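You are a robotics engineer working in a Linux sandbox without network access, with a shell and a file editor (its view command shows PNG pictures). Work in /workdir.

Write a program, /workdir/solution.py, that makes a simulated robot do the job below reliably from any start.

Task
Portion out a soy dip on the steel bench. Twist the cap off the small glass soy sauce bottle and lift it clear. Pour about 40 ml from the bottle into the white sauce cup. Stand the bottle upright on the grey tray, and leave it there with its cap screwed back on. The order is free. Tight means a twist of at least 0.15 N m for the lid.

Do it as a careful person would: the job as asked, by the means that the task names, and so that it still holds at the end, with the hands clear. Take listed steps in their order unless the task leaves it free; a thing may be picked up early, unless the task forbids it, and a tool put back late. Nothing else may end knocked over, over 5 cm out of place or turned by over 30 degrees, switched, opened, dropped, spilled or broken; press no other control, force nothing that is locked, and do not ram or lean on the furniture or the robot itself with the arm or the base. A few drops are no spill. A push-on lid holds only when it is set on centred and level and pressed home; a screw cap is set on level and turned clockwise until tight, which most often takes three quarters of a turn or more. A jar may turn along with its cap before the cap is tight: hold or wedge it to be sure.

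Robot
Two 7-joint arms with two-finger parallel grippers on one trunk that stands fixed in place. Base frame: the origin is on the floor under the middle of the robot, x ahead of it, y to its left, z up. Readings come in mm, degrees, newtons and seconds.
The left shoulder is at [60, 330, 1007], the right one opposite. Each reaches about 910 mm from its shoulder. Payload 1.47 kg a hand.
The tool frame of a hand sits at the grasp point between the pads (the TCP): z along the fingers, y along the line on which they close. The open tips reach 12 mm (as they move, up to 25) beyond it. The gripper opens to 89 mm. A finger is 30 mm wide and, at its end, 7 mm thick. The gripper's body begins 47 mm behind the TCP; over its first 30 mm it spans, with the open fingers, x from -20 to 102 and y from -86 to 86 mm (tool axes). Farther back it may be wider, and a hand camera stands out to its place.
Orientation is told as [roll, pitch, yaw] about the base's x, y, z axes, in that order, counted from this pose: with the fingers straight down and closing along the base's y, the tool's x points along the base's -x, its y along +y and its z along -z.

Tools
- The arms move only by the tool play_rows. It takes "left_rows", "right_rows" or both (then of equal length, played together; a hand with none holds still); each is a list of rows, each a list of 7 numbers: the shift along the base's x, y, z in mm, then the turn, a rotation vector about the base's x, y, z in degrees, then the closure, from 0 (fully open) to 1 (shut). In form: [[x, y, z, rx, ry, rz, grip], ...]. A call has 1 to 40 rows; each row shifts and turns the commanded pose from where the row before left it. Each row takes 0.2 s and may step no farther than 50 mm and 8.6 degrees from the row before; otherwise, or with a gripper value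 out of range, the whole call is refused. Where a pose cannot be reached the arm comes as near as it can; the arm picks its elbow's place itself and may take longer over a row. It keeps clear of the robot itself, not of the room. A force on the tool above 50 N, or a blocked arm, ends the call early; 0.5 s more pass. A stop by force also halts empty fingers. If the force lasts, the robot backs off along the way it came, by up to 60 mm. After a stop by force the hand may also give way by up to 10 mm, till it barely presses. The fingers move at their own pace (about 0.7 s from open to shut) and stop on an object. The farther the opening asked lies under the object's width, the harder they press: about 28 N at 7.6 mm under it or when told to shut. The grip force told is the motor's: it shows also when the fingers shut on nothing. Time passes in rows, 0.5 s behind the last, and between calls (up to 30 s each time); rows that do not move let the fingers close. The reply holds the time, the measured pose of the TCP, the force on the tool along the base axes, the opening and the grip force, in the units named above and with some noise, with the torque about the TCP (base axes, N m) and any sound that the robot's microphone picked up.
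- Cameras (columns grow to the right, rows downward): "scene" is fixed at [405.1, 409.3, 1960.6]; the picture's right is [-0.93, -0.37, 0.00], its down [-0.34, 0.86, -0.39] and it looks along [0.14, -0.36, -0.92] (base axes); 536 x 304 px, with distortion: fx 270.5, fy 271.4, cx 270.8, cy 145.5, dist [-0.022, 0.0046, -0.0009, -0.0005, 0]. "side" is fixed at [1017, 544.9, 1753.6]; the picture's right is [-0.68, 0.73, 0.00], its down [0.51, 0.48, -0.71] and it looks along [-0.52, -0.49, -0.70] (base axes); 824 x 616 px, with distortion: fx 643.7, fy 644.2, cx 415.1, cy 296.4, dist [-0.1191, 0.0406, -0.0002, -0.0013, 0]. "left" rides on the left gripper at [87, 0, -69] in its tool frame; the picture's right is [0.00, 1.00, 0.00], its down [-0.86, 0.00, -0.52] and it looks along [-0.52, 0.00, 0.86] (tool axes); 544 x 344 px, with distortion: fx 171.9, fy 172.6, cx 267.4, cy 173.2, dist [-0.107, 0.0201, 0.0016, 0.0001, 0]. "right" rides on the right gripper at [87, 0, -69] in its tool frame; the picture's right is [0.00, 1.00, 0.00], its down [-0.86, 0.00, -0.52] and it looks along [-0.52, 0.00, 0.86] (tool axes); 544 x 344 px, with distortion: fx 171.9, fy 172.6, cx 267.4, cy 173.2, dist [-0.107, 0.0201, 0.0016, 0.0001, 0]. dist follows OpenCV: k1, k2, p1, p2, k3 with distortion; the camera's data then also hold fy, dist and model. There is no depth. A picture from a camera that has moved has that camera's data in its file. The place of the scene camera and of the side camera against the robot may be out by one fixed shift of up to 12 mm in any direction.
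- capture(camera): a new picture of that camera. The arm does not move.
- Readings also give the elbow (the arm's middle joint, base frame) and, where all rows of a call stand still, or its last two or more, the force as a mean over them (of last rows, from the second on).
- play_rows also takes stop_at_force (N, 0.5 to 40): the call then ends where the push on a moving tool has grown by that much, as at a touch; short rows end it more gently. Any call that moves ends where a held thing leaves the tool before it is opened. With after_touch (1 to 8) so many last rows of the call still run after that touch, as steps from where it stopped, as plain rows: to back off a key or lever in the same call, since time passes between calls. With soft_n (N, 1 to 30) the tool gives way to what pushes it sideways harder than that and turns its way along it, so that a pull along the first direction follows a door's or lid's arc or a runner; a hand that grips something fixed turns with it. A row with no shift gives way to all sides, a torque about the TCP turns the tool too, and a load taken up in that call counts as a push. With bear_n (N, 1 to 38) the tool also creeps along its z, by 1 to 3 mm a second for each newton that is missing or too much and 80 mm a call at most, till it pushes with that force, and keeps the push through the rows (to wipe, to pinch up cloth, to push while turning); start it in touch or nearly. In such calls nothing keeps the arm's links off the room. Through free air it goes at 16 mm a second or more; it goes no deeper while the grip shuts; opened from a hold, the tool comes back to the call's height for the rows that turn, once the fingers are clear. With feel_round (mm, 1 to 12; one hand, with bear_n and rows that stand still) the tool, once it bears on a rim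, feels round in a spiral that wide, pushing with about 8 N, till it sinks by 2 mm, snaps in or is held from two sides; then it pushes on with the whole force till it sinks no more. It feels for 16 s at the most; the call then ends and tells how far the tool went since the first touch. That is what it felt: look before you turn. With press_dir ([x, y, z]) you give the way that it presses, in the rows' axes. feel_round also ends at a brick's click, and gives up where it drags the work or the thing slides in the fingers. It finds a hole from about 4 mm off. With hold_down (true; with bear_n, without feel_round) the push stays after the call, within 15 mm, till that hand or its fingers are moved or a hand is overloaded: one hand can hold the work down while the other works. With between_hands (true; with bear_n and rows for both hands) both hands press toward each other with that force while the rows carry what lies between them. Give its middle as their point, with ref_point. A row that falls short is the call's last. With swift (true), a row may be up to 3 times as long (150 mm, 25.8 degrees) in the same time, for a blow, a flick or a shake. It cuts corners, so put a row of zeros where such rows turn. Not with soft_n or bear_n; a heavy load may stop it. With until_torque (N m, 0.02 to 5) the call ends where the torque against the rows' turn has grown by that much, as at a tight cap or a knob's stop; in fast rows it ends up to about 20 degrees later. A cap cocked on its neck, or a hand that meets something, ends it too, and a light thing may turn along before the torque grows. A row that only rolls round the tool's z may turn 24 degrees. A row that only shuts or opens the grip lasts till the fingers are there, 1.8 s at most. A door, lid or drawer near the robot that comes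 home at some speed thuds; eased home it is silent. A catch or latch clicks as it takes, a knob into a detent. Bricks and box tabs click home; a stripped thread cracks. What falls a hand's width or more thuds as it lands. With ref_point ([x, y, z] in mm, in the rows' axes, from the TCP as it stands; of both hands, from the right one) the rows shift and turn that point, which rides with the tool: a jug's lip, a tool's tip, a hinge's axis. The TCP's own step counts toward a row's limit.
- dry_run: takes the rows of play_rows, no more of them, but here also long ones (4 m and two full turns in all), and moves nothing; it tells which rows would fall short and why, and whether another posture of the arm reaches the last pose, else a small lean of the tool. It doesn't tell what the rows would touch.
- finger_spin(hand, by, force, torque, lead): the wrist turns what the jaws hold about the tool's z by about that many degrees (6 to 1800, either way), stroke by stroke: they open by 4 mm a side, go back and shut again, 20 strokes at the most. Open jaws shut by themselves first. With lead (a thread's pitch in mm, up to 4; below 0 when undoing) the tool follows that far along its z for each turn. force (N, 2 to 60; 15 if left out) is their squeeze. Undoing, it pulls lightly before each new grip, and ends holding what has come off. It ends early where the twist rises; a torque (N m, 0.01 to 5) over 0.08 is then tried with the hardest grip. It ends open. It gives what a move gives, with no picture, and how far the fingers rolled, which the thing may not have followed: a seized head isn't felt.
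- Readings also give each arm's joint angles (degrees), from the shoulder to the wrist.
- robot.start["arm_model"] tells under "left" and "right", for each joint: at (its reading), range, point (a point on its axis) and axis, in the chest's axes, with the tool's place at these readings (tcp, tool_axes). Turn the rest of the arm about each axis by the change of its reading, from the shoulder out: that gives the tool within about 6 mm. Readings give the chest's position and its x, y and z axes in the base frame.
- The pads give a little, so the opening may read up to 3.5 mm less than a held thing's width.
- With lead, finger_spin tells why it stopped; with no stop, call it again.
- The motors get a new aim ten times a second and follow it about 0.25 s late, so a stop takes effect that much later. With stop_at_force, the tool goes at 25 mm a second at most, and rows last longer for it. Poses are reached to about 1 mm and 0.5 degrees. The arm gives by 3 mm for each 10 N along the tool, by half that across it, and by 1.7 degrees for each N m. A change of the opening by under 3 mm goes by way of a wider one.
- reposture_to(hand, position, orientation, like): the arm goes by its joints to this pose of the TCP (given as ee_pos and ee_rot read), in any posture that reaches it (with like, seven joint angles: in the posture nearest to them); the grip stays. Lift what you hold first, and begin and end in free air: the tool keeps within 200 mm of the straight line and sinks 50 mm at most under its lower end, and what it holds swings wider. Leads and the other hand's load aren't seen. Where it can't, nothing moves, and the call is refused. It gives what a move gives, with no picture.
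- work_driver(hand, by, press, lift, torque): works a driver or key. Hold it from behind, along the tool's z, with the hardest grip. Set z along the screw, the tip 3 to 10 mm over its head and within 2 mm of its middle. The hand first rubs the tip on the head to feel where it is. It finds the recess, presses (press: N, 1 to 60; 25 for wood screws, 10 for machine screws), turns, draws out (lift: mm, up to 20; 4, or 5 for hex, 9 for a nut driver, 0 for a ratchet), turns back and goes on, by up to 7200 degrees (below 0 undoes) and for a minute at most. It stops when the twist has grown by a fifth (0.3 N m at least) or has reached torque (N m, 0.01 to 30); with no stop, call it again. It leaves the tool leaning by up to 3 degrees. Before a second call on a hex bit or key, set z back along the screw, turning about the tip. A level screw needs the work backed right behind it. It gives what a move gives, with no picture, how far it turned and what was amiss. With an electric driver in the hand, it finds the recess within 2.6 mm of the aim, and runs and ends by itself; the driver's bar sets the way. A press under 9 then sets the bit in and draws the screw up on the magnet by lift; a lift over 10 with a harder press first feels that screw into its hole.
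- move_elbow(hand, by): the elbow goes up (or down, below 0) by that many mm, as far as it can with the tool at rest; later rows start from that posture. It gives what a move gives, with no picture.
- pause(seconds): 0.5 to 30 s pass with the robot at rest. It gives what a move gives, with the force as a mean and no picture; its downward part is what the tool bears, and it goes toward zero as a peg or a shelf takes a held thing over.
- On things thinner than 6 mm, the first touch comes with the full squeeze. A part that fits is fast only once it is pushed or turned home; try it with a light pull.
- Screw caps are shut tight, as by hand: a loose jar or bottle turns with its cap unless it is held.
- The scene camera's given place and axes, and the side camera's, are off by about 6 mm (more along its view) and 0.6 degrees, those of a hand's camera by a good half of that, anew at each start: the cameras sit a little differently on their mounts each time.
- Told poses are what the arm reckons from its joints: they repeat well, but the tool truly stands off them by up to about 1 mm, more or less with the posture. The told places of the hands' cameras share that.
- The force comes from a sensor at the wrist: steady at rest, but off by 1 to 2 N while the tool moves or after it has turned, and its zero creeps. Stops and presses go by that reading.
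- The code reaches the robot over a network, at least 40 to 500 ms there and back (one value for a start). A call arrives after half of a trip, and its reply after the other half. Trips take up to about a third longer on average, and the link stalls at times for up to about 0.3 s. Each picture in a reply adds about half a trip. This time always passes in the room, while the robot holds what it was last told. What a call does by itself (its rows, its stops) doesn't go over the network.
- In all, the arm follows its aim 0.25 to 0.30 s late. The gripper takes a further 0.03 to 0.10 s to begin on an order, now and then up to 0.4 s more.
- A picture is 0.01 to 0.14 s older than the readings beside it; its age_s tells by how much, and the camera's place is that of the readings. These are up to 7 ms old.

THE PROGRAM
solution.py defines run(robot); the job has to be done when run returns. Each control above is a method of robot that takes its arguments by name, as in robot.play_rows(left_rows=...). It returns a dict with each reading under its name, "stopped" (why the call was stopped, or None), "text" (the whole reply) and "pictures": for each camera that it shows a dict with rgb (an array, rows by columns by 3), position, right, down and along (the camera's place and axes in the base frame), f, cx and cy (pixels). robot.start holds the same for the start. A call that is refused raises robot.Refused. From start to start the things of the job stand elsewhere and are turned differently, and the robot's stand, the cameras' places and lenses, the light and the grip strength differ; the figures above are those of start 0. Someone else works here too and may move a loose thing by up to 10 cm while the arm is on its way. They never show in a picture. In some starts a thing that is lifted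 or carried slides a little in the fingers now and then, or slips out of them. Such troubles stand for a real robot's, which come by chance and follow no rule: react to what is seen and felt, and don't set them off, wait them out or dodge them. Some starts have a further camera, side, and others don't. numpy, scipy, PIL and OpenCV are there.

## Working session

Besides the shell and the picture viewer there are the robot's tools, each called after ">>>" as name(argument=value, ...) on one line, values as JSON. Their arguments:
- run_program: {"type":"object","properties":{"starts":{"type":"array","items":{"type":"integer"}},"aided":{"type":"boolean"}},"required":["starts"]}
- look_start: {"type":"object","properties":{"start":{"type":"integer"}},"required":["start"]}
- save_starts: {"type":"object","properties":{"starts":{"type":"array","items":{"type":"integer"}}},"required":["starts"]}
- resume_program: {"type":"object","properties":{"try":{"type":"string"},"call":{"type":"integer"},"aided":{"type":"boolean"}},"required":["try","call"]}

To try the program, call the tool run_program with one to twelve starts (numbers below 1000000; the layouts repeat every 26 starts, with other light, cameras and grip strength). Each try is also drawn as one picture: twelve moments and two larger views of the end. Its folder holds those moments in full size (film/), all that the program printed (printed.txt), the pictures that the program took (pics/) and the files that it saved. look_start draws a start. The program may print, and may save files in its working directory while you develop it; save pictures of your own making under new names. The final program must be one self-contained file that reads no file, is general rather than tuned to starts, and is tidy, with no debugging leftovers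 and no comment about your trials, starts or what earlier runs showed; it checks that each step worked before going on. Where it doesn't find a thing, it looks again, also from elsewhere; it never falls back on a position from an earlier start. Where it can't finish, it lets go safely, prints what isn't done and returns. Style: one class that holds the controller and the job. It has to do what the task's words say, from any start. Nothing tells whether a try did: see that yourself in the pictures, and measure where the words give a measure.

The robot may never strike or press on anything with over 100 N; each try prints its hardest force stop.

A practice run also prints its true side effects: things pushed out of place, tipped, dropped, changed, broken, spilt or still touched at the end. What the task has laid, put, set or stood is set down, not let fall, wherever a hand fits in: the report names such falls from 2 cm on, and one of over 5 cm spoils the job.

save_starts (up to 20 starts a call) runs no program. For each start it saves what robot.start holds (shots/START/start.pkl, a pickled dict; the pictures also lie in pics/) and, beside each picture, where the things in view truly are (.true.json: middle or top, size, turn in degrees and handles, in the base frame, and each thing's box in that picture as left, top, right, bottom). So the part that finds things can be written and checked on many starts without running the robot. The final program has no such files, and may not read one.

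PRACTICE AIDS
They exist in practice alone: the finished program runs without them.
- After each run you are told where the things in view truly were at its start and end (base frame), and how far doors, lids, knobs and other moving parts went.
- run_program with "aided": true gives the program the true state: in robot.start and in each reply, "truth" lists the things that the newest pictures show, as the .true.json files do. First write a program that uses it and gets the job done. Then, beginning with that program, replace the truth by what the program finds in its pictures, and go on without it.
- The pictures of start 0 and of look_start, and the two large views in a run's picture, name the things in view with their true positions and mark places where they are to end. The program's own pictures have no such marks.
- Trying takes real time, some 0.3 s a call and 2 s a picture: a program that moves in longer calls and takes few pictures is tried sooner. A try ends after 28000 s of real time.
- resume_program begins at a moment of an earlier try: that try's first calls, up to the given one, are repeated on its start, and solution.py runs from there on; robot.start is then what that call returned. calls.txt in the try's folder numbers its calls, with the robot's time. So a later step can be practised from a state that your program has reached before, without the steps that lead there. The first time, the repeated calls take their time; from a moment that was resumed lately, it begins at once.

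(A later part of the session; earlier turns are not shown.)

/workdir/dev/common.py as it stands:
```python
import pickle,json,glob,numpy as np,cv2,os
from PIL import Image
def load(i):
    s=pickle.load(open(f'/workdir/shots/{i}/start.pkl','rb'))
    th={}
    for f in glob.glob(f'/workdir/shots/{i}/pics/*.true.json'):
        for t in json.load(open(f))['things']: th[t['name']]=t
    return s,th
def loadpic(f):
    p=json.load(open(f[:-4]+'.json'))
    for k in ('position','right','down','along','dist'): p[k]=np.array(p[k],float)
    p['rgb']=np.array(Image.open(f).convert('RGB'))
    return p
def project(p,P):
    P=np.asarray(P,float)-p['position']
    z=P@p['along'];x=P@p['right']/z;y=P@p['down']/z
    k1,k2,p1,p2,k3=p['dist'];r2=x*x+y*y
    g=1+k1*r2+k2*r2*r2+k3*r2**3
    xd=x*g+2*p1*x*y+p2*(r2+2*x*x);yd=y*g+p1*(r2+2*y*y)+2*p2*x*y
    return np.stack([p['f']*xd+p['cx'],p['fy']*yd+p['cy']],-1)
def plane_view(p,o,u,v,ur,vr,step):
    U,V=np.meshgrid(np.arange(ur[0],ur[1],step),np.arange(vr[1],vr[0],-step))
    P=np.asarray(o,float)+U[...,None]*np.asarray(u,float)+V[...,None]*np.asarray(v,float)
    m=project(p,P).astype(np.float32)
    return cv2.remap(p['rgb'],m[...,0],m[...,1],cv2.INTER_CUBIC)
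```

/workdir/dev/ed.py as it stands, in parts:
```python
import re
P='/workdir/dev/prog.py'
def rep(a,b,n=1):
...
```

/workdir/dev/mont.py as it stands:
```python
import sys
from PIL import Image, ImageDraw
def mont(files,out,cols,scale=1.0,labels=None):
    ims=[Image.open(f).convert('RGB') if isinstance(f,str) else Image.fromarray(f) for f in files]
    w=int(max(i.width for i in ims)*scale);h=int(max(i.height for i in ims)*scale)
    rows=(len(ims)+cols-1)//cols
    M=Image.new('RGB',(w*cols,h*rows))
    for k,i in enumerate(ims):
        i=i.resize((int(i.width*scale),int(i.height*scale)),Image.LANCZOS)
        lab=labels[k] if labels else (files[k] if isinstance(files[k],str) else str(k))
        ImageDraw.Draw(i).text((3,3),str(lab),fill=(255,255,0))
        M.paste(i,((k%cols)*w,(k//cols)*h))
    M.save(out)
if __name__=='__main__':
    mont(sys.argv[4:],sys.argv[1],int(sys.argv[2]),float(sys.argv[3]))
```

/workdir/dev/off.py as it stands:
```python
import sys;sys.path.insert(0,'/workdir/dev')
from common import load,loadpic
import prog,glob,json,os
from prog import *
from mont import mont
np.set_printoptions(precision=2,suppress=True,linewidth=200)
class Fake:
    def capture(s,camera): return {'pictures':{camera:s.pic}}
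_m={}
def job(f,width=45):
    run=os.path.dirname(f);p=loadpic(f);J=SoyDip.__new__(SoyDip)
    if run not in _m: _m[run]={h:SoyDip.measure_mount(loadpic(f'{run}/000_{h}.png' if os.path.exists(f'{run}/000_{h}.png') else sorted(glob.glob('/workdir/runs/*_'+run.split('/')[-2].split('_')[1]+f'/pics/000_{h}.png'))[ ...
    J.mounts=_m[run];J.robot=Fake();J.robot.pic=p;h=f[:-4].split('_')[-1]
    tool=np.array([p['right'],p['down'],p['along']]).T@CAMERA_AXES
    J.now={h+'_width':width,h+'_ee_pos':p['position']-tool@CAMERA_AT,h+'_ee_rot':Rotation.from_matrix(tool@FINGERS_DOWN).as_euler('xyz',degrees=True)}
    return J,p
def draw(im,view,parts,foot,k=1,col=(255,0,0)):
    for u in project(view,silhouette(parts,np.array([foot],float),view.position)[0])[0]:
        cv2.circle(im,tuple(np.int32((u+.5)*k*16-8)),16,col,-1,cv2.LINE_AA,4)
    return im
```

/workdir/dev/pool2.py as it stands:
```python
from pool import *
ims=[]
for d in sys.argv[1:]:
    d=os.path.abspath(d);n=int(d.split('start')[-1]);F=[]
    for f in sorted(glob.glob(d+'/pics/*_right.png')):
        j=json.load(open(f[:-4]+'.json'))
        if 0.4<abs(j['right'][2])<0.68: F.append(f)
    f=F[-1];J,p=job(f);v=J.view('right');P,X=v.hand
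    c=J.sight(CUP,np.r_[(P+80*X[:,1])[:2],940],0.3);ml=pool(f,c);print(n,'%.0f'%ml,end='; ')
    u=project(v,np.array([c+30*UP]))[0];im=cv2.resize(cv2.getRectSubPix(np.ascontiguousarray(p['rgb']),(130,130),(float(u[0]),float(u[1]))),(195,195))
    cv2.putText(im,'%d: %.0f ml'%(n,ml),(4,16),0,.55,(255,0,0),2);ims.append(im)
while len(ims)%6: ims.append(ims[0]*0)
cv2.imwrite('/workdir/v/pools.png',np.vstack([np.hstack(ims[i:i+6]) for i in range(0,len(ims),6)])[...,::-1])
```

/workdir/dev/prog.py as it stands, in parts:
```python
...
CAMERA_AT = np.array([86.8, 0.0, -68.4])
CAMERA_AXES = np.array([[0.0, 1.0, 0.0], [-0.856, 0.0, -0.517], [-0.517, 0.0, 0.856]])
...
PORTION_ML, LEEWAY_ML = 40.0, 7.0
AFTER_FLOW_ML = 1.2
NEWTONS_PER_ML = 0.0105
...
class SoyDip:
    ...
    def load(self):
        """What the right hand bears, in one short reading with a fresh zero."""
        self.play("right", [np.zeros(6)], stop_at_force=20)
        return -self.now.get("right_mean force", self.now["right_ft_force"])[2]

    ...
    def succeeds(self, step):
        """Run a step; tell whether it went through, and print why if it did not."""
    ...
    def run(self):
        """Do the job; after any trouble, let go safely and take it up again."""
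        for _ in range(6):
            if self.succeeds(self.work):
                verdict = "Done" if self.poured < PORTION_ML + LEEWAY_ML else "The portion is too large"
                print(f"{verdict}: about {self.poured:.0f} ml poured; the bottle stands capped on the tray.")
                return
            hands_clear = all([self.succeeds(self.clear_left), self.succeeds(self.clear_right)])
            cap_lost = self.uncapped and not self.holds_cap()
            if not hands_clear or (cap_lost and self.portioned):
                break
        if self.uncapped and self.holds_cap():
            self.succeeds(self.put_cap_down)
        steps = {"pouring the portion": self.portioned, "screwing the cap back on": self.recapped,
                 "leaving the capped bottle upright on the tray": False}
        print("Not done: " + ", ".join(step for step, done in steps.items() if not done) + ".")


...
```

```bash
cd /workdir; python3 dev/pool2.py runs/034*; echo; cat > dev/nudged.py <<'E'
from off import *
for d in sorted(sum([glob.glob(f'/workdir/runs/{a}_*') for a in sys.argv[1:]],[])):
    n=int(d.split('start')[-1]);T=None
    for f in glob.glob(f'/workdir/shots/{n%26}/**/*.true.json',recursive=True):
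        j=json.load(open(f));j=j if isinstance(j,list) else next(v for v in j.values() if isinstance(v,list))
        for t in j:
            if isinstance(t,dict) and t['name']=='soy sauce bottle': T=np.array(t['centre'],float)
    p=json.load(open(sorted(glob.glob(d+'/pics/*_right.json'))[5]));X=np.array([p['right'],p['down'],p['along']]).T@CAMERA_AXES;P=p['position']-X@CAMERA_AT
    h=X[:2,2]/np.linalg.norm(X[:2,2]);print(n,'%.0f'%np.linalg.norm(P[:2]+60*h-T[:2]),'' if os.path.exists(d+'/pics/000_side.png') else 'NOSIDE',end='; ')
E
python3 dev/nudged.py 021 023 030 034
```

```text
76 35; 77 48; 78 45; 79 43; 80 47; 81 46; 82 45; 83 48; 84 46; 85 36; 86 46; 87 46; 
40 56 ; 41 57 ; 42 58 ; 43 55 ; 44 56 ; 45 59 ; 46 55 ; 47 57 ; 48 54 ; 49 59 ; 50 56 ; 51 58 ; 52 3 ; 53 1 ; 54 2 ; 55 2 ; 56 2 ; 57 2 ; 58 3 ; 59 5 ; 60 4 ; 61 5 ; 62 3 ; 63 1 ; 64 1 ; 65 3 ; 66 2 ; 67 2 ; 68 1 ; 69 3 ; 70 3 ; 71 2 ; 72 3 ; 73 1 ; 74 2 ; 75 5 ; 76 1 ; 77 4 ; 78 3 ; 79 2 ; 80 1 ; 81 1 ; 82 2 ; 83 1 ; 84 2 ; 85 1 ; 86 2 ; 87 1 ; 
```

View /workdir/runs/034_start76/film.png

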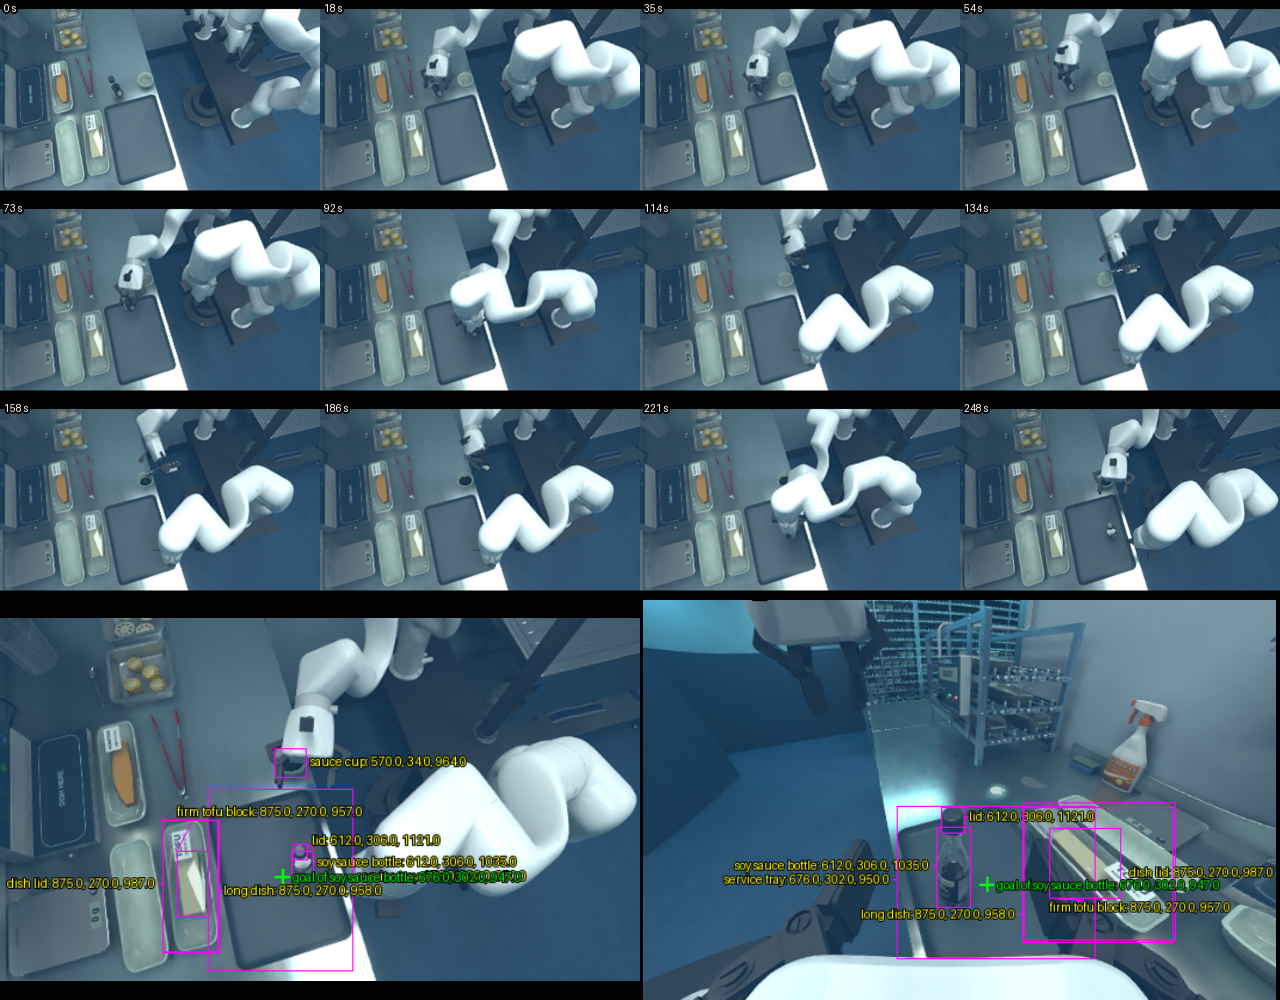

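View /workdir/v/pools.png

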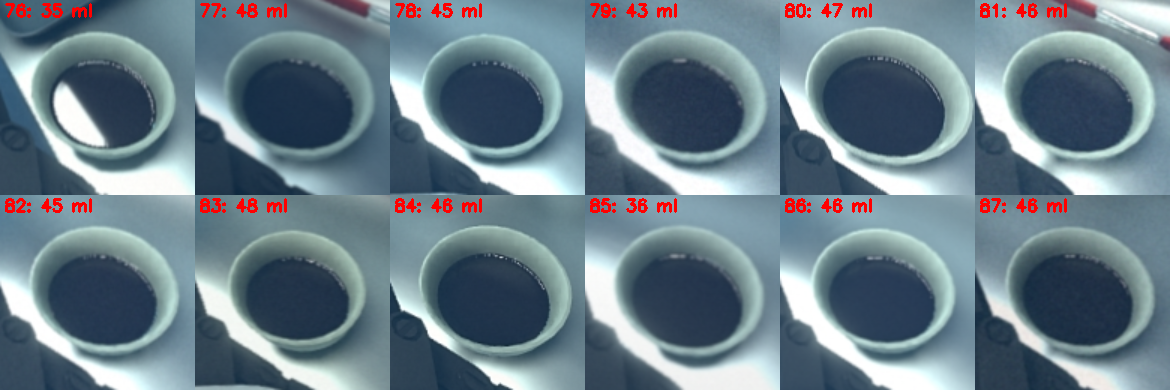

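```bash
cd /workdir && python3 - <<'E'
p='dev/prog.py';s=open(p).read()
def rep(a,b,n=1):
    global s
    assert s.count(a)==n,(a,s.count(a));s=s.replace(a,b)
rep('AFTER_FLOW_ML = 1.2','AFTER_FLOW_ML = 2.2')
rep('''        for _ in range(6):
            if self.succeeds(self.work):''','''        for _ in range(9):
            if self.succeeds(self.work):''')
open(p,'w').write(s)
E
cp dev/prog.py dev/prog_v7.py && cp dev/prog.py solution.py && python3 -c "import solution" && diff dev/prog_v6.py solution.py
```

```text
34c34
< AFTER_FLOW_ML = 1.2
---
> AFTER_FLOW_ML = 2.2
827c827
<         for _ in range(6):
---
>         for _ in range(9):
```

>>> run_program(starts=[88,89,90,91,92,93,94,95,96,97,98,99])

```text
start 88: the program ran to its end; ended at 205 s after 190 calls; force stops 0; side effects: none; picture: runs/035_start88/film.png
truly, at the start (base frame, mm): soy sauce bottle middle [571.0, 27.0, 1031.0], turned -20.0 degrees; sauce cup middle [647.0, -313.0, 964.0], turned 82.0 degrees; service tray middle [676.0, 302.0, 950.0], turned -90.0 degrees; lid middle [571.0, 27.0, 1117.0], turned -20.0 degrees
truly, at the end (base frame, mm): soy sauce bottle middle [613.0, 308.0, 1035.0], turned -36.0 degrees; sauce cup middle [647.0, -313.0, 964.0], turned 82.0 degrees; service tray middle [676.0, 302.0, 950.0], turned -90.0 degrees; lid middle [613.0, 308.0, 1121.0], turned 24.0 degrees; dish lid middle [875.0, 270.0, 987.0], turned -92.0 degrees; firm tofu block middle [875.0, 270.0, 957.0], turned -92.0 degrees; long dish middle [875.0, 270.0, 958.0], turned -92.0 degrees
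Done: about 40 ml poured; the bottle stands capped on the tray.

start 89: the program ran to its end; ended at 255 s after 189 calls; force stops 0; side effects: none; picture: runs/035_start89/film.png
truly, at the start (base frame, mm): soy sauce bottle middle [770.0, -114.0, 1031.0], turned -101.0 degrees; sauce cup middle [641.0, -192.0, 964.0], turned -7.0 degrees; service tray middle [676.0, 252.0, 950.0], turned -90.0 degrees
truly, at the end (base frame, mm): soy sauce bottle middle [611.0, 284.0, 1035.0], turned -97.0 degrees; sauce cup middle [641.0, -192.0, 964.0], turned -7.0 degrees; service tray middle [676.0, 252.0, 950.0], turned -90.0 degrees; lid middle [611.0, 284.0, 1121.0], turned -33.0 degrees; dish lid middle [875.0, 220.0, 987.0], turned -92.0 degrees; firm tofu block middle [875.0, 220.0, 957.0], turned -92.0 degrees; long dish middle [875.0, 220.0, 958.0], turned -92.0 degrees
truly, parts that move: ultraviolet cabinet start key slides from 0 (shut) to 3 (open) mm: -0 at the start, -0 to -0 on the way, -0 at the end; kitchen scale tare button slides from 0 (shut) to 2 (open) mm: -0 at the start, -0 to -0 on the way, -0 at the end
Done: about 36 ml poured; the bottle stands capped on the tray.

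start 90: the program ran to its end; ended at 238 s after 186 calls; force stops 0; side effects: none; picture: runs/035_start90/film.png
truly, at the start (base frame, mm): soy sauce bottle middle [677.0, -83.0, 1031.0], turned -163.0 degrees; sauce cup middle [658.0, -344.0, 964.0], turned 145.0 degrees; service tray middle [662.0, 293.0, 950.0], turned 90.0 degrees; lid middle [677.0, -83.0, 1117.0], turned -163.0 degrees
truly, at the end (base frame, mm): soy sauce bottle middle [603.0, 276.0, 1035.0], turned -156.0 degrees; sauce cup middle [658.0, -344.0, 964.0], turned 145.0 degrees; service tray middle [662.0, 293.0, 950.0], turned 90.0 degrees; lid middle [603.0, 276.0, 1121.0], turned -103.0 degrees; dish lid middle [875.0, 220.0, 987.0], turned -92.0 degrees; firm tofu block middle [875.0, 220.0, 957.0], turned -92.0 degrees; long dish middle [875.0, 220.0, 958.0], turned -92.0 degrees
Done: about 42 ml poured; the bottle stands capped on the tray.

start 91: the program ran to its end; ended at 215 s after 188 calls; force stops 0; side effects: none; picture: runs/035_start91/film.png
truly, at the start (base frame, mm): soy sauce bottle middle [565.0, 25.0, 1031.0], turned -45.0 degrees; sauce cup middle [576.0, -244.0, 964.0], turned 153.0 degrees; service tray middle [676.0, 302.0, 950.0], turned -90.0 degrees; lid middle [565.0, 25.0, 1117.0], turned -45.0 degrees
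truly, at the end (base frame, mm): soy sauce bottle middle [610.0, 295.0, 1035.0], turned -65.0 degrees; sauce cup middle [576.0, -244.0, 964.0], turned 153.0 degrees; service tray middle [676.0, 302.0, 950.0], turned -90.0 degrees; lid middle [610.0, 295.0, 1121.0], turned -3.0 degrees; dish lid middle [875.0, 270.0, 987.0], turned -92.0 degrees; firm tofu block middle [875.0, 270.0, 957.0], turned -92.0 degrees; long dish middle [875.0, 270.0, 958.0], turned -92.0 degrees
Done: about 41 ml poured; the bottle stands capped on the tray.

start 92: the program ran to its end; ended at 211 s after 191 calls; force stops 0; side effects: none; picture: runs/035_start92/film.png
truly, at the start (base frame, mm): soy sauce bottle middle [775.0, -42.0, 1031.0], turned -27.0 degrees; sauce cup middle [609.0, -117.0, 964.0], turned 171.0 degrees; service tray middle [676.0, 302.0, 950.0], turned -90.0 degrees
truly, at the end (base frame, mm): soy sauce bottle middle [608.0, 304.0, 1035.0], turned -7.0 degrees; sauce cup middle [609.0, -117.0, 964.0], turned 171.0 degrees; service tray middle [676.0, 302.0, 950.0], turned -90.0 degrees; lid middle [608.0, 304.0, 1121.0], turned 39.0 degrees; dish lid middle [875.0, 270.0, 987.0], turned -92.0 degrees; firm tofu block middle [875.0, 270.0, 957.0], turned -92.0 degrees; long dish middle [875.0, 270.0, 958.0], turned -92.0 degrees
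Done: about 40 ml poured; the bottle stands capped on the tray.

start 93: the program ran to its end; ended at 224 s after 195 calls; force stops 0; side effects: none; picture: runs/035_start93/film.png
truly, at the start (base frame, mm): soy sauce bottle middle [579.0, -127.0, 1031.0], turned 16.0 degrees; sauce cup middle [679.0, -205.0, 964.0], turned -105.0 degrees; service tray middle [641.0, 307.0, 950.0], turned 92.0 degrees; lid middle [579.0, -127.0, 1117.0], turned 16.0 degrees
truly, at the end (base frame, mm): soy sauce bottle middle [611.0, 301.0, 1035.0], turned 21.0 degrees; sauce cup middle [679.0, -205.0, 964.0], turned -105.0 degrees; service tray middle [641.0, 307.0, 950.0], turned 92.0 degrees; lid middle [611.0, 301.0, 1121.0], turned 70.0 degrees; dish lid middle [875.0, 220.0, 987.0], turned -92.0 degrees; firm tofu block middle [875.0, 220.0, 957.0], turned -92.0 degrees; long dish middle [875.0, 220.0, 958.0], turned -92.0 degrees
Trouble: the bottle slipped.
Done: about 37 ml poured; the bottle stands capped on the tray.

start 94: the program ran to its end; ended at 255 s after 196 calls; force stops 0; side effects: none; picture: runs/035_start94/film.png
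truly, at the start (base frame, mm): soy sauce bottle middle [747.0, -45.0, 1031.0], turned 65.0 degrees; sauce cup middle [605.0, -439.0, 964.0], turned -74.0 degrees; service tray middle [676.0, 252.0, 950.0], turned -90.0 degrees; lid middle [747.0, -45.0, 1117.0], turned 65.0 degrees
truly, at the end (base frame, mm): soy sauce bottle middle [606.0, 269.0, 1035.0], turned 83.0 degrees; sauce cup middle [605.0, -439.0, 964.0], turned -74.0 degrees; service tray middle [676.0, 252.0, 950.0], turned -90.0 degrees; lid middle [606.0, 269.0, 1121.0], turned 124.0 degrees; dish lid middle [875.0, 220.0, 987.0], turned -92.0 degrees; firm tofu block middle [875.0, 220.0, 957.0], turned -92.0 degrees; long dish middle [875.0, 220.0, 958.0], turned -92.0 degrees
truly, parts that move: kitchen scale tare button slides from 0 (shut) to 2 (open) mm: -0 at the start, -0 to -0 on the way, -0 at the end
Trouble: the bottle slipped.
Done: about 41 ml poured; the bottle stands capped on the tray.

start 95: the program ran to its end; ended at 238 s after 203 calls; force stops 0; side effects: none; picture: runs/035_start95/film.png
truly, at the start (base frame, mm): soy sauce bottle middle [577.0, -74.0, 1031.0], turned 151.0 degrees; sauce cup middle [719.0, -124.0, 964.0], turned -120.0 degrees; service tray middle [646.0, 330.0, 950.0], turned 81.0 degrees; lid middle [577.0, -74.0, 1117.0], turned 151.0 degrees
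truly, at the end (base frame, mm): soy sauce bottle middle [609.0, 301.0, 1035.0], turned 146.0 degrees; sauce cup middle [719.0, -124.0, 964.0], turned -120.0 degrees; service tray middle [646.0, 330.0, 950.0], turned 81.0 degrees; lid middle [609.0, 301.0, 1121.0], turned -161.0 degrees; dish lid middle [875.0, 270.0, 987.0], turned -92.0 degrees; firm tofu block middle [875.0, 270.0, 957.0], turned -92.0 degrees; long dish middle [875.0, 270.0, 958.0], turned -92.0 degrees
Trouble: the bottle slipped.
Done: about 41 ml poured; the bottle stands capped on the tray.

start 96: the program ran to its end; ended at 259 s after 187 calls; force stops 0; side effects: none; picture: runs/035_start96/film.png
truly, at the start (base frame, mm): soy sauce bottle middle [744.0, -222.0, 1031.0], turned -123.0 degrees; sauce cup middle [570.0, -40.0, 964.0], turned -116.0 degrees; service tray middle [671.0, 281.0, 950.0], turned -90.0 degrees
truly, at the end (base frame, mm): soy sauce bottle middle [606.0, 284.0, 1035.0], turned -102.0 degrees; sauce cup middle [570.0, -40.0, 964.0], turned -116.0 degrees; service tray middle [671.0, 281.0, 950.0], turned -90.0 degrees; lid middle [606.0, 284.0, 1121.0], turned -49.0 degrees; dish lid middle [875.0, 220.0, 987.0], turned -92.0 degrees; firm tofu block middle [875.0, 220.0, 957.0], turned -92.0 degrees; long dish middle [875.0, 220.0, 958.0], turned -92.0 degrees
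Done: about 42 ml poured; the bottle stands capped on the tray.

start 97: the program ran to its end; ended at 264 s after 215 calls; force stops 0; side effects: none; picture: runs/035_start97/film.png
truly, at the start (base frame, mm): soy sauce bottle middle [604.0, -15.0, 1031.0], turned -28.0 degrees; sauce cup middle [637.0, -207.0, 964.0], turned -23.0 degrees; service tray middle [676.0, 302.0, 950.0], turned -90.0 degrees; lid middle [604.0, -15.0, 1117.0], turned -28.0 degrees
truly, at the end (base frame, mm): soy sauce bottle middle [609.0, 300.0, 1035.0], turned -36.0 degrees; sauce cup middle [637.0, -207.0, 964.0], turned -23.0 degrees; service tray middle [676.0, 302.0, 950.0], turned -90.0 degrees; lid middle [609.0, 300.0, 1121.0], turned 20.0 degrees; dish lid middle [875.0, 270.0, 987.0], turned -92.0 degrees; firm tofu block middle [875.0, 270.0, 957.0], turned -92.0 degrees; long dish middle [875.0, 270.0, 958.0], turned -92.0 degrees
Done: about 41 ml poured; the bottle stands capped on the tray.

start 98: the program ran to its end; ended at 287 s after 212 calls; force stops 0; side effects: none; picture: runs/035_start98/film.png
truly, at the start (base frame, mm): soy sauce bottle middle [546.0, -194.0, 1031.0], turned 57.0 degrees; sauce cup middle [775.0, -95.0, 964.0], turned 173.0 degrees; service tray middle [658.0, 297.0, 950.0], turned -87.0 degrees; lid middle [546.0, -194.0, 1117.0], turned 57.0 degrees
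truly, at the end (base frame, mm): soy sauce bottle middle [610.0, 298.0, 1035.0], turned 54.0 degrees; sauce cup middle [775.0, -95.0, 964.0], turned 173.0 degrees; service tray middle [658.0, 297.0, 950.0], turned -87.0 degrees; lid middle [610.0, 298.0, 1121.0], turned 111.0 degrees; dish lid middle [875.0, 270.0, 987.0], turned -92.0 degrees; firm tofu block middle [875.0, 270.0, 957.0], turned -92.0 degrees; long dish middle [875.0, 270.0, 958.0], turned -92.0 degrees
Done: about 38 ml poured; the bottle stands capped on the tray.

start 99: the program ran to its end; ended at 243 s after 204 calls; force stops 0; side effects: none; picture: runs/035_start99/film.png
truly, at the start (base frame, mm): soy sauce bottle middle [572.0, -25.0, 1031.0], turned 154.0 degrees; sauce cup middle [649.0, -454.0, 964.0], turned 162.0 degrees; service tray middle [644.0, 271.0, 950.0], turned 90.0 degrees; lid middle [572.0, -25.0, 1117.0], turned 154.0 degrees
truly, at the end (base frame, mm): soy sauce bottle middle [605.0, 274.0, 1035.0], turned 143.0 degrees; sauce cup middle [649.0, -454.0, 964.0], turned 162.0 degrees; service tray middle [644.0, 271.0, 950.0], turned 90.0 degrees; lid middle [605.0, 274.0, 1121.0], turned -162.0 degrees; dish lid middle [875.0, 220.0, 987.0], turned -92.0 degrees; firm tofu block middle [875.0, 220.0, 957.0], turned -92.0 degrees; long dish middle [875.0, 220.0, 958.0], turned -92.0 degrees
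Done: about 41 ml poured; the bottle stands capped on the tray.
```

```bash
cd /workdir; python3 dev/pool2.py runs/035*; echo; for d in runs/035*; do echo -n "${d##*start}: left pics $(ls $d/pics/*_left.png | wc -l), "; done; echo; for s in 97 98; do echo == $s; awk 'NR>70{d=$2-p; printf "%s", ($4=="capture")?" C":sprintf(" %.1f",d)} {p=$2}' runs/035_start$s/calls.txt; echo; done
```

```text
88 44; 89 40; 90 46; 91 45; 92 46; 93 40; 94 45; 95 45; 96 46; 97 44; 98 38; 99 47; 
88: left pics 10, 89: left pics 10, 90: left pics 10, 91: left pics 10, 92: left pics 10, 93: left pics 10, 94: left pics 10, 95: left pics 10, 96: left pics 10, 97: left pics 10, 98: left pics 10, 99: left pics 10, 
== 97
 1.0 1.0 C C 2.1 1.5 1.0 1.0 1.0 1.0 1.2 1.0 1.0 1.0 0.9 1.2 1.0 1.0 1.0 1.0 1.3 1.0 0.9 1.0 1.0 1.0 1.0 1.0 1.0 1.0 1.0 1.0 1.0 1.0 0.9 1.0 1.0 1.0 1.0 1.0 1.0 0.9 1.0 1.1 0.9 1.0 1.0 1.0 1.0 1.0 1.0 1.0 1.0 0.9 1.0 1.0 1.0 1.0 1.0 1.0 1.0 1.0 1.0 1.0 1.0 1.0 1.0 1.0 1.0 1.0 1.0 1.0 1.0 1.0 1.0 1.0 1.0 1.0 1.0 1.0 1.0 1.0 1.0 1.0 1.0 1.0 1.0 1.0 1.0 1.0 1.7 2.5 1.0 1.0 1.0 1.0 1.0 1.0 1.0 1.0 0.9 1.0 1.0 C 2.3 2.0 2.0 1.8 C C 1.9 C 3.7 1.0 1.2 C 1.5 1.9 2.7 1.0 C 1.4 4.7 1.2 1.4 1.6 C 1.9 C 1.7 1.2 3.8 2.4 1.0 1.0 1.1 1.0 1.2 1.4 1.8 1.4 1.6 C 1.9 2.1
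== 98
 1.1 1.1 1.1 C C 2.2 1.7 1.1 1.1 1.2 1.1 1.3 1.1 1.1 1.1 1.1 1.3 1.1 1.1 1.1 1.1 1.1 1.1 1.2 1.1 1.1 1.1 1.1 1.1 1.1 1.3 1.1 1.1 1.1 1.1 1.2 1.1 1.1 1.1 1.1 1.1 1.1 1.1 1.1 1.1 1.1 1.1 1.1 1.2 1.1 1.1 1.1 1.1 1.1 1.1 1.1 1.1 1.1 1.1 1.1 1.1 1.2 1.1 1.1 1.1 1.1 1.1 1.1 1.1 1.1 1.1 1.1 1.1 1.1 1.1 1.1 1.2 1.1 1.1 1.1 1.1 1.1 1.1 1.1 1.1 1.1 1.7 2.5 1.1 1.1 1.2 1.1 1.1 1.1 1.1 1.1 1.1 1.1 1.1 C 2.4 2.1 2.7 1.7 C C 2.8 C 3.6 1.1 1.3 C 1.5 1.8 2.1 1.1 C 1.6 4.3 1.3 1.5 1.7 C 2.0 C 1.9 1.6 4.1 2.4 1.1 1.2 1.1 1.1 1.1 1.3 1.5 1.9 1.5 1.7 C 2.9 1.8
```

>>> run_program(starts=[100,101,102,103,104,105,106,107,108,109,110,111])

```text
start 100: the program ran to its end; ended at 214 s after 190 calls; force stops 0; side effects: none; picture: runs/036_start100/film.png
truly, at the start (base frame, mm): soy sauce bottle middle [571.0, 33.0, 1031.0], turned -167.0 degrees; sauce cup middle [694.0, -289.0, 964.0], turned -103.0 degrees; service tray middle [676.0, 352.0, 950.0], turned -90.0 degrees; lid middle [571.0, 33.0, 1117.0], turned -167.0 degrees
truly, at the end (base frame, mm): soy sauce bottle middle [610.0, 302.0, 1035.0], turned 179.0 degrees; sauce cup middle [694.0, -289.0, 964.0], turned -103.0 degrees; service tray middle [676.0, 352.0, 950.0], turned -90.0 degrees; lid middle [610.0, 302.0, 1121.0], turned -124.0 degrees; dish lid middle [875.0, 320.0, 987.0], turned -92.0 degrees; firm tofu block middle [875.0, 320.0, 957.0], turned -92.0 degrees; long dish middle [875.0, 320.0, 958.0], turned -92.0 degrees; tongs middle [880.0, -35.0, 955.0], turned -87.0 degrees
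Done: about 41 ml poured; the bottle stands capped on the tray.

start 101: the program ran to its end; ended at 371 s after 283 calls; force stops 0; side effects: none; picture: runs/036_start101/film.png
truly, at the start (base frame, mm): soy sauce bottle middle [803.0, -203.0, 1031.0], turned -24.0 degrees; sauce cup middle [589.0, -124.0, 964.0], turned -64.0 degrees; service tray middle [676.0, 302.0, 950.0], turned -90.0 degrees
truly, at the end (base frame, mm): soy sauce bottle middle [608.0, 296.0, 1035.0], turned -6.0 degrees; sauce cup middle [589.0, -124.0, 964.0], turned -64.0 degrees; service tray middle [676.0, 302.0, 950.0], turned -90.0 degrees; lid middle [608.0, 296.0, 1121.0], turned 51.0 degrees; dish lid middle [875.0, 270.0, 987.0], turned -92.0 degrees; firm tofu block middle [875.0, 270.0, 957.0], turned -92.0 degrees; long dish middle [875.0, 270.0, 958.0], turned -92.0 degrees
Trouble: the bottle slipped.
Trouble: the bottle slipped.
Done: about 39 ml poured; the bottle stands capped on the tray.

start 102: the program ran to its end; ended at 243 s after 186 calls; force stops 0; side effects: none; picture: runs/036_start102/film.png
truly, at the start (base frame, mm): soy sauce bottle middle [722.0, 56.0, 1031.0], turned -66.0 degrees; sauce cup middle [570.0, 34.0, 964.0], turned 71.0 degrees; service tray middle [676.0, 302.0, 950.0], turned -90.0 degrees; lid middle [722.0, 56.0, 1117.0], turned -66.0 degrees
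truly, at the end (base frame, mm): soy sauce bottle middle [610.0, 299.0, 1035.0], turned -66.0 degrees; sauce cup middle [570.0, 34.0, 964.0], turned 71.0 degrees; service tray middle [676.0, 302.0, 950.0], turned -90.0 degrees; lid middle [610.0, 299.0, 1121.0], turned -7.0 degrees; dish lid middle [875.0, 270.0, 987.0], turned -92.0 degrees; firm tofu block middle [875.0, 270.0, 957.0], turned -92.0 degrees; long dish middle [875.0, 270.0, 958.0], turned -92.0 degrees
truly, parts that move: kitchen scale tare button slides from 0 (shut) to 2 (open) mm: -0 at the start, -0 to -0 on the way, -0 at the end
Done: about 41 ml poured; the bottle stands capped on the tray.

start 103: the program ran to its end; ended at 246 s after 188 calls; force stops 0; side effects: none; picture: runs/036_start103/film.png
truly, at the start (base frame, mm): soy sauce bottle middle [653.0, -130.0, 1031.0], turned 51.0 degrees; sauce cup middle [749.0, -124.0, 964.0], turned 177.0 degrees; service tray middle [650.0, 403.0, 950.0], turned 86.0 degrees; lid middle [653.0, -130.0, 1117.0], turned 51.0 degrees
truly, at the end (base frame, mm): soy sauce bottle middle [609.0, 309.0, 1035.0], turned 54.0 degrees; sauce cup middle [749.0, -124.0, 964.0], turned 177.0 degrees; service tray middle [650.0, 403.0, 950.0], turned 86.0 degrees; lid middle [609.0, 309.0, 1121.0], turned 111.0 degrees; dish lid middle [875.0, 270.0, 987.0], turned -92.0 degrees; firm tofu block middle [875.0, 270.0, 957.0], turned -92.0 degrees; long dish middle [875.0, 270.0, 958.0], turned -92.0 degrees
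Done: about 40 ml poured; the bottle stands capped on the tray.

start 104: the program ran to its end; ended at 209 s after 187 calls; force stops 0; side effects: none; picture: runs/036_start104/film.png
truly, at the start (base frame, mm): soy sauce bottle middle [577.0, 53.0, 1031.0], turned 80.0 degrees; sauce cup middle [633.0, -220.0, 964.0], turned -4.0 degrees; service tray middle [676.0, 302.0, 950.0], turned -90.0 degrees; lid middle [577.0, 53.0, 1117.0], turned 80.0 degrees
truly, at the end (base frame, mm): soy sauce bottle middle [605.0, 288.0, 1035.0], turned 84.0 degrees; sauce cup middle [633.0, -220.0, 964.0], turned -4.0 degrees; service tray middle [676.0, 302.0, 950.0], turned -90.0 degrees; lid middle [605.0, 288.0, 1121.0], turned 123.0 degrees; dish lid middle [875.0, 270.0, 987.0], turned -92.0 degrees; firm tofu block middle [875.0, 270.0, 957.0], turned -92.0 degrees; long dish middle [875.0, 270.0, 958.0], turned -92.0 degrees
Done: about 40 ml poured; the bottle stands capped on the tray.

start 105: the program ran to its end; ended at 187 s after 175 calls; force stops 0; side effects: none; picture: runs/036_start105/film.png
truly, at the start (base frame, mm): soy sauce bottle middle [558.0, -10.0, 1031.0], turned -144.0 degrees; sauce cup middle [637.0, -120.0, 964.0], turned 153.0 degrees; service tray middle [575.0, 475.0, 950.0], turned -92.0 degrees; lid middle [558.0, -10.0, 1117.0], turned -144.0 degrees
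truly, at the end (base frame, mm): soy sauce bottle middle [544.0, 356.0, 1035.0], turned -150.0 degrees; sauce cup middle [637.0, -120.0, 964.0], turned 153.0 degrees; service tray middle [575.0, 475.0, 950.0], turned -92.0 degrees; lid middle [544.0, 356.0, 1121.0], turned -98.0 degrees; dish lid middle [825.0, 270.0, 987.0], turned -92.0 degrees; firm tofu block middle [825.0, 270.0, 957.0], turned -92.0 degrees; long dish middle [825.0, 270.0, 958.0], turned -92.0 degrees
Done: about 40 ml poured; the bottle stands capped on the tray.

start 106: the program ran to its end; ended at 220 s after 191 calls; force stops 0; side effects: none; picture: runs/036_start106/film.png
truly, at the start (base frame, mm): soy sauce bottle middle [795.0, -56.0, 1031.0], turned 20.0 degrees; sauce cup middle [667.0, -235.0, 964.0], turned -104.0 degrees; service tray middle [673.0, 431.0, 950.0], turned 90.0 degrees
truly, at the end (base frame, mm): soy sauce bottle middle [611.0, 300.0, 1035.0], turned 25.0 degrees; sauce cup middle [667.0, -235.0, 964.0], turned -104.0 degrees; service tray middle [673.0, 431.0, 950.0], turned 90.0 degrees; lid middle [611.0, 300.0, 1121.0], turned 84.0 degrees; dish lid middle [875.0, 270.0, 987.0], turned -92.0 degrees; firm tofu block middle [875.0, 270.0, 957.0], turned -92.0 degrees; long dish middle [875.0, 270.0, 958.0], turned -92.0 degrees
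Done: about 42 ml poured; the bottle stands capped on the tray.

start 107: the program ran to its end; ended at 201 s after 188 calls; force stops 0; side effects: none; picture: runs/036_start107/film.png
truly, at the start (base frame, mm): soy sauce bottle middle [736.0, 25.0, 1031.0], turned 137.0 degrees; sauce cup middle [767.0, -148.0, 964.0], turned -8.0 degrees; service tray middle [676.0, 302.0, 950.0], turned -90.0 degrees; lid middle [736.0, 25.0, 1117.0], turned 137.0 degrees
truly, at the end (base frame, mm): soy sauce bottle middle [613.0, 308.0, 1035.0], turned 144.0 degrees; sauce cup middle [767.0, -148.0, 964.0], turned -8.0 degrees; service tray middle [676.0, 302.0, 950.0], turned -90.0 degrees; lid middle [613.0, 308.0, 1121.0], turned -162.0 degrees; dish lid middle [875.0, 270.0, 987.0], turned -92.0 degrees; firm tofu block middle [875.0, 270.0, 957.0], turned -92.0 degrees; long dish middle [875.0, 270.0, 958.0], turned -92.0 degrees
Done: about 39 ml poured; the bottle stands capped on the tray.

start 108: the program ran to its end; ended at 256 s after 173 calls; force stops 0; side effects: none; picture: runs/036_start108/film.png
truly, at the start (base frame, mm): soy sauce bottle middle [652.0, 14.0, 1031.0], turned -158.0 degrees; sauce cup middle [700.0, -140.0, 964.0], turned 83.0 degrees; service tray middle [676.0, 252.0, 950.0], turned -90.0 degrees; lid middle [652.0, 14.0, 1117.0], turned -158.0 degrees
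truly, at the end (base frame, mm): soy sauce bottle middle [608.0, 278.0, 1035.0], turned -162.0 degrees; sauce cup middle [700.0, -140.0, 964.0], turned 83.0 degrees; service tray middle [676.0, 252.0, 950.0], turned -90.0 degrees; lid middle [608.0, 278.0, 1121.0], turned -108.0 degrees; dish lid middle [875.0, 220.0, 987.0], turned -92.0 degrees; firm tofu block middle [875.0, 220.0, 957.0], turned -92.0 degrees; long dish middle [875.0, 220.0, 958.0], turned -92.0 degrees
Done: about 40 ml poured; the bottle stands capped on the tray.

start 109: the program ran to its end; ended at 236 s after 190 calls; force stops 0; side effects: none; picture: runs/036_start109/film.png
truly, at the start (base frame, mm): soy sauce bottle middle [807.0, 118.0, 1031.0], turned -70.0 degrees; sauce cup middle [686.0, -153.0, 964.0], turned -171.0 degrees; service tray middle [676.0, 352.0, 950.0], turned -90.0 degrees
truly, at the end (base frame, mm): soy sauce bottle middle [608.0, 303.0, 1035.0], turned -58.0 degrees; sauce cup middle [686.0, -153.0, 964.0], turned -171.0 degrees; service tray middle [676.0, 352.0, 950.0], turned -90.0 degrees; lid middle [608.0, 303.0, 1121.0], turned -3.0 degrees; dish lid middle [875.0, 320.0, 987.0], turned -92.0 degrees; firm tofu block middle [875.0, 320.0, 957.0], turned -92.0 degrees; long dish middle [875.0, 320.0, 958.0], turned -92.0 degrees
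truly, parts that move: ultraviolet cabinet door turns from 0 (shut) to 110 (open) degrees: 0 at the start, 0 to 0 on the way, 0 at the end; kitchen scale tare button slides from 0 (shut) to 2 (open) mm: -0 at the start, -0 to -0 on the way, -0 at the end; food dial turns from -100 (shut) to 100 (open) degrees: -60 at the start, -60 to -60 on the way, -60 at the end
Done: about 40 ml poured; the bottle stands capped on the tray.

start 110: the program ran to its end; ended at 207 s after 191 calls; force stops 0; side effects: none; picture: runs/036_start110/film.png
truly, at the start (base frame, mm): soy sauce bottle middle [612.0, -172.0, 1031.0], turned 39.0 degrees; sauce cup middle [698.0, -288.0, 964.0], turned 82.0 degrees; service tray middle [676.0, 302.0, 950.0], turned -90.0 degrees; lid middle [612.0, -172.0, 1117.0], turned 39.0 degrees
truly, at the end (base frame, mm): soy sauce bottle middle [609.0, 298.0, 1035.0], turned 45.0 degrees; sauce cup middle [698.0, -288.0, 964.0], turned 82.0 degrees; service tray middle [676.0, 302.0, 950.0], turned -90.0 degrees; lid middle [609.0, 298.0, 1121.0], turned 99.0 degrees; dish lid middle [875.0, 270.0, 987.0], turned -92.0 degrees; firm tofu block middle [875.0, 270.0, 957.0], turned -92.0 degrees; long dish middle [875.0, 270.0, 958.0], turned -92.0 degrees
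Done: about 37 ml poured; the bottle stands capped on the tray.

start 111: the program ran to its end; ended at 205 s after 175 calls; force stops 0; side effects: none; picture: runs/036_start111/film.png
truly, at the start (base frame, mm): soy sauce bottle middle [786.0, -91.0, 1031.0], turned 122.0 degrees; sauce cup middle [575.0, -252.0, 964.0], turned -172.0 degrees; service tray middle [676.0, 252.0, 950.0], turned -90.0 degrees
truly, at the end (base frame, mm): soy sauce bottle middle [612.0, 279.0, 1035.0], turned 135.0 degrees; sauce cup middle [575.0, -252.0, 964.0], turned -172.0 degrees; service tray middle [676.0, 252.0, 950.0], turned -90.0 degrees; lid middle [612.0, 279.0, 1121.0], turned -170.0 degrees; dish lid middle [875.0, 220.0, 987.0], turned -92.0 degrees; firm tofu block middle [875.0, 220.0, 957.0], turned -92.0 degrees; long dish middle [875.0, 220.0, 958.0], turned -92.0 degrees
truly, parts that move: ultraviolet cabinet start key slides from 0 (shut) to 3 (open) mm: -0 at the start, -0 to -0 on the way, -0 at the end; kitchen scale tare button slides from 0 (shut) to 2 (open) mm: -0 at the start, -0 to -0 on the way, -0 at the end
Done: about 40 ml poured; the bottle stands capped on the tray.
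```

>>> run_program(starts=[112,113])

```text
start 112: the program ran to its end; ended at 214 s after 190 calls; force stops 0; side effects: none; picture: runs/037_start112/film.png
truly, at the start (base frame, mm): soy sauce bottle middle [727.0, -14.0, 1031.0], turned 63.0 degrees; sauce cup middle [647.0, -168.0, 964.0], turned 180.0 degrees; service tray middle [638.0, 305.0, 950.0], turned -88.0 degrees; lid middle [727.0, -14.0, 1117.0], turned 63.0 degrees
truly, at the end (base frame, mm): soy sauce bottle middle [610.0, 299.0, 1035.0], turned 55.0 degrees; sauce cup middle [647.0, -168.0, 964.0], turned 180.0 degrees; service tray middle [638.0, 305.0, 950.0], turned -88.0 degrees; lid middle [610.0, 299.0, 1121.0], turned 118.0 degrees; dish lid middle [875.0, 220.0, 987.0], turned -92.0 degrees; firm tofu block middle [875.0, 220.0, 957.0], turned -92.0 degrees; long dish middle [875.0, 220.0, 958.0], turned -92.0 degrees
truly, parts that move: kitchen scale tare button slides from 0 (shut) to 2 (open) mm: -0 at the start, -0 to -0 on the way, -0 at the end
Done: about 42 ml poured; the bottle stands capped on the tray.

start 113: the program ran to its end; ended at 218 s after 188 calls; force stops 0; side effects: none; picture: runs/037_start113/film.png
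truly, at the start (base frame, mm): soy sauce bottle middle [797.0, -4.0, 1031.0], turned -11.0 degrees; sauce cup middle [672.0, -296.0, 964.0], turned -121.0 degrees; service tray middle [653.0, 246.0, 950.0], turned 94.0 degrees
truly, at the end (base frame, mm): soy sauce bottle middle [609.0, 268.0, 1035.0], turned -7.0 degrees; sauce cup middle [672.0, -296.0, 964.0], turned -121.0 degrees; service tray middle [653.0, 246.0, 950.0], turned 94.0 degrees; lid middle [609.0, 268.0, 1121.0], turned 48.0 degrees; dish lid middle [875.0, 270.0, 987.0], turned -92.0 degrees; firm tofu block middle [875.0, 270.0, 957.0], turned -92.0 degrees; long dish middle [875.0, 270.0, 958.0], turned -92.0 degrees
truly, parts that move: ultraviolet cabinet start key slides from 0 (shut) to 3 (open) mm: -0 at the start, -0 to -0 on the way, -0 at the end
Done: about 39 ml poured; the bottle stands capped on the tray.
```

```bash
cd /workdir; python3 dev/pool2.py runs/035* runs/036* runs/037*; echo; for s in 101; do echo == $s; awk 'NR>1{d=$2-p; printf "%s", ($4=="capture")?" C"$1:(d<1.25?".":sprintf(" %.1f",d))} {p=$2}' runs/036_start$s/calls.txt; echo; done; tail -20 runs/036_start104/calls.txt | tr '\n' ';'
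```

```text
88 44; 89 40; 90 46; 91 45; 92 46; 93 40; 94 45; 95 45; 96 46; 97 44; 98 38; 99 47; 100 48; 101 44; 102 33; 103 41; 104 46; 105 45; 106 46; 107 41; 108 45; 109 46; 110 39; 111 43; 112 46; 113 45; 
== 101
 2.9 C3 C4 2.7 C6 2.2 3.6 C9 1.7 C11 1.6 C13 2.3 2.0 1.7 C17 2.5 2.2 2.2 C21 C22 2.2 C24 3.8. 1.3 C28 1.8 1.8 1.5 2.1 1.9 C34 2.1 C36 1.9 2.2 1.7 4.1 2.5 1.5. C44 1.3 1.8 2.3... 1.8 1.8 1.4 1.4 C55 1.9 C57 1.6 C59 2.1 2.1. C63 2.1 1.8 3.0... 2.6 1.8 1.3 1.5 C74 1.7 C76 2.4 C78 2.1 2.0 1.5 C82 2.0 1.9 1.7 C86 3.0 2.0 1.9 2.1 C91 C92 1.4 2.1................. C112 C113 1.9 1.7.... 1.4.... 1.3.... 1.5....................................................... 1.3......................................... 1.7 2.6........... C241 2.5 1.9 1.9 1.7 C246 C247 2.0 C249 3.8. 1.3 C253 1.4 2.0 2.1. C258 1.5 4.4 1.3. 1.8 C264 2.0 C266 2.0 1.7 3.8 2.4..... 1.3 1.6 1.9 1.5 1.8 C281 2.1 1.5
168 184.4 s play_rows;169 184.5 s capture;170 186.1 s play_rows;171 186.2 s capture;172 187.8 s play_rows;173 188.8 s play_rows;174 193.3 s play_rows;175 195.7 s play_rows;176 196.6 s play_rows;177 197.5 s play_rows;178 198.3 s play_rows;179 199.2 s play_rows;180 200.3 s play_rows;181 201.6 s play_rows;182 203.3 s play_rows;183 204.6 s play_rows;184 206.1 s play_rows;185 206.2 s capture;186 208.0 s play_rows;187 209.3 s play_rows;
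```

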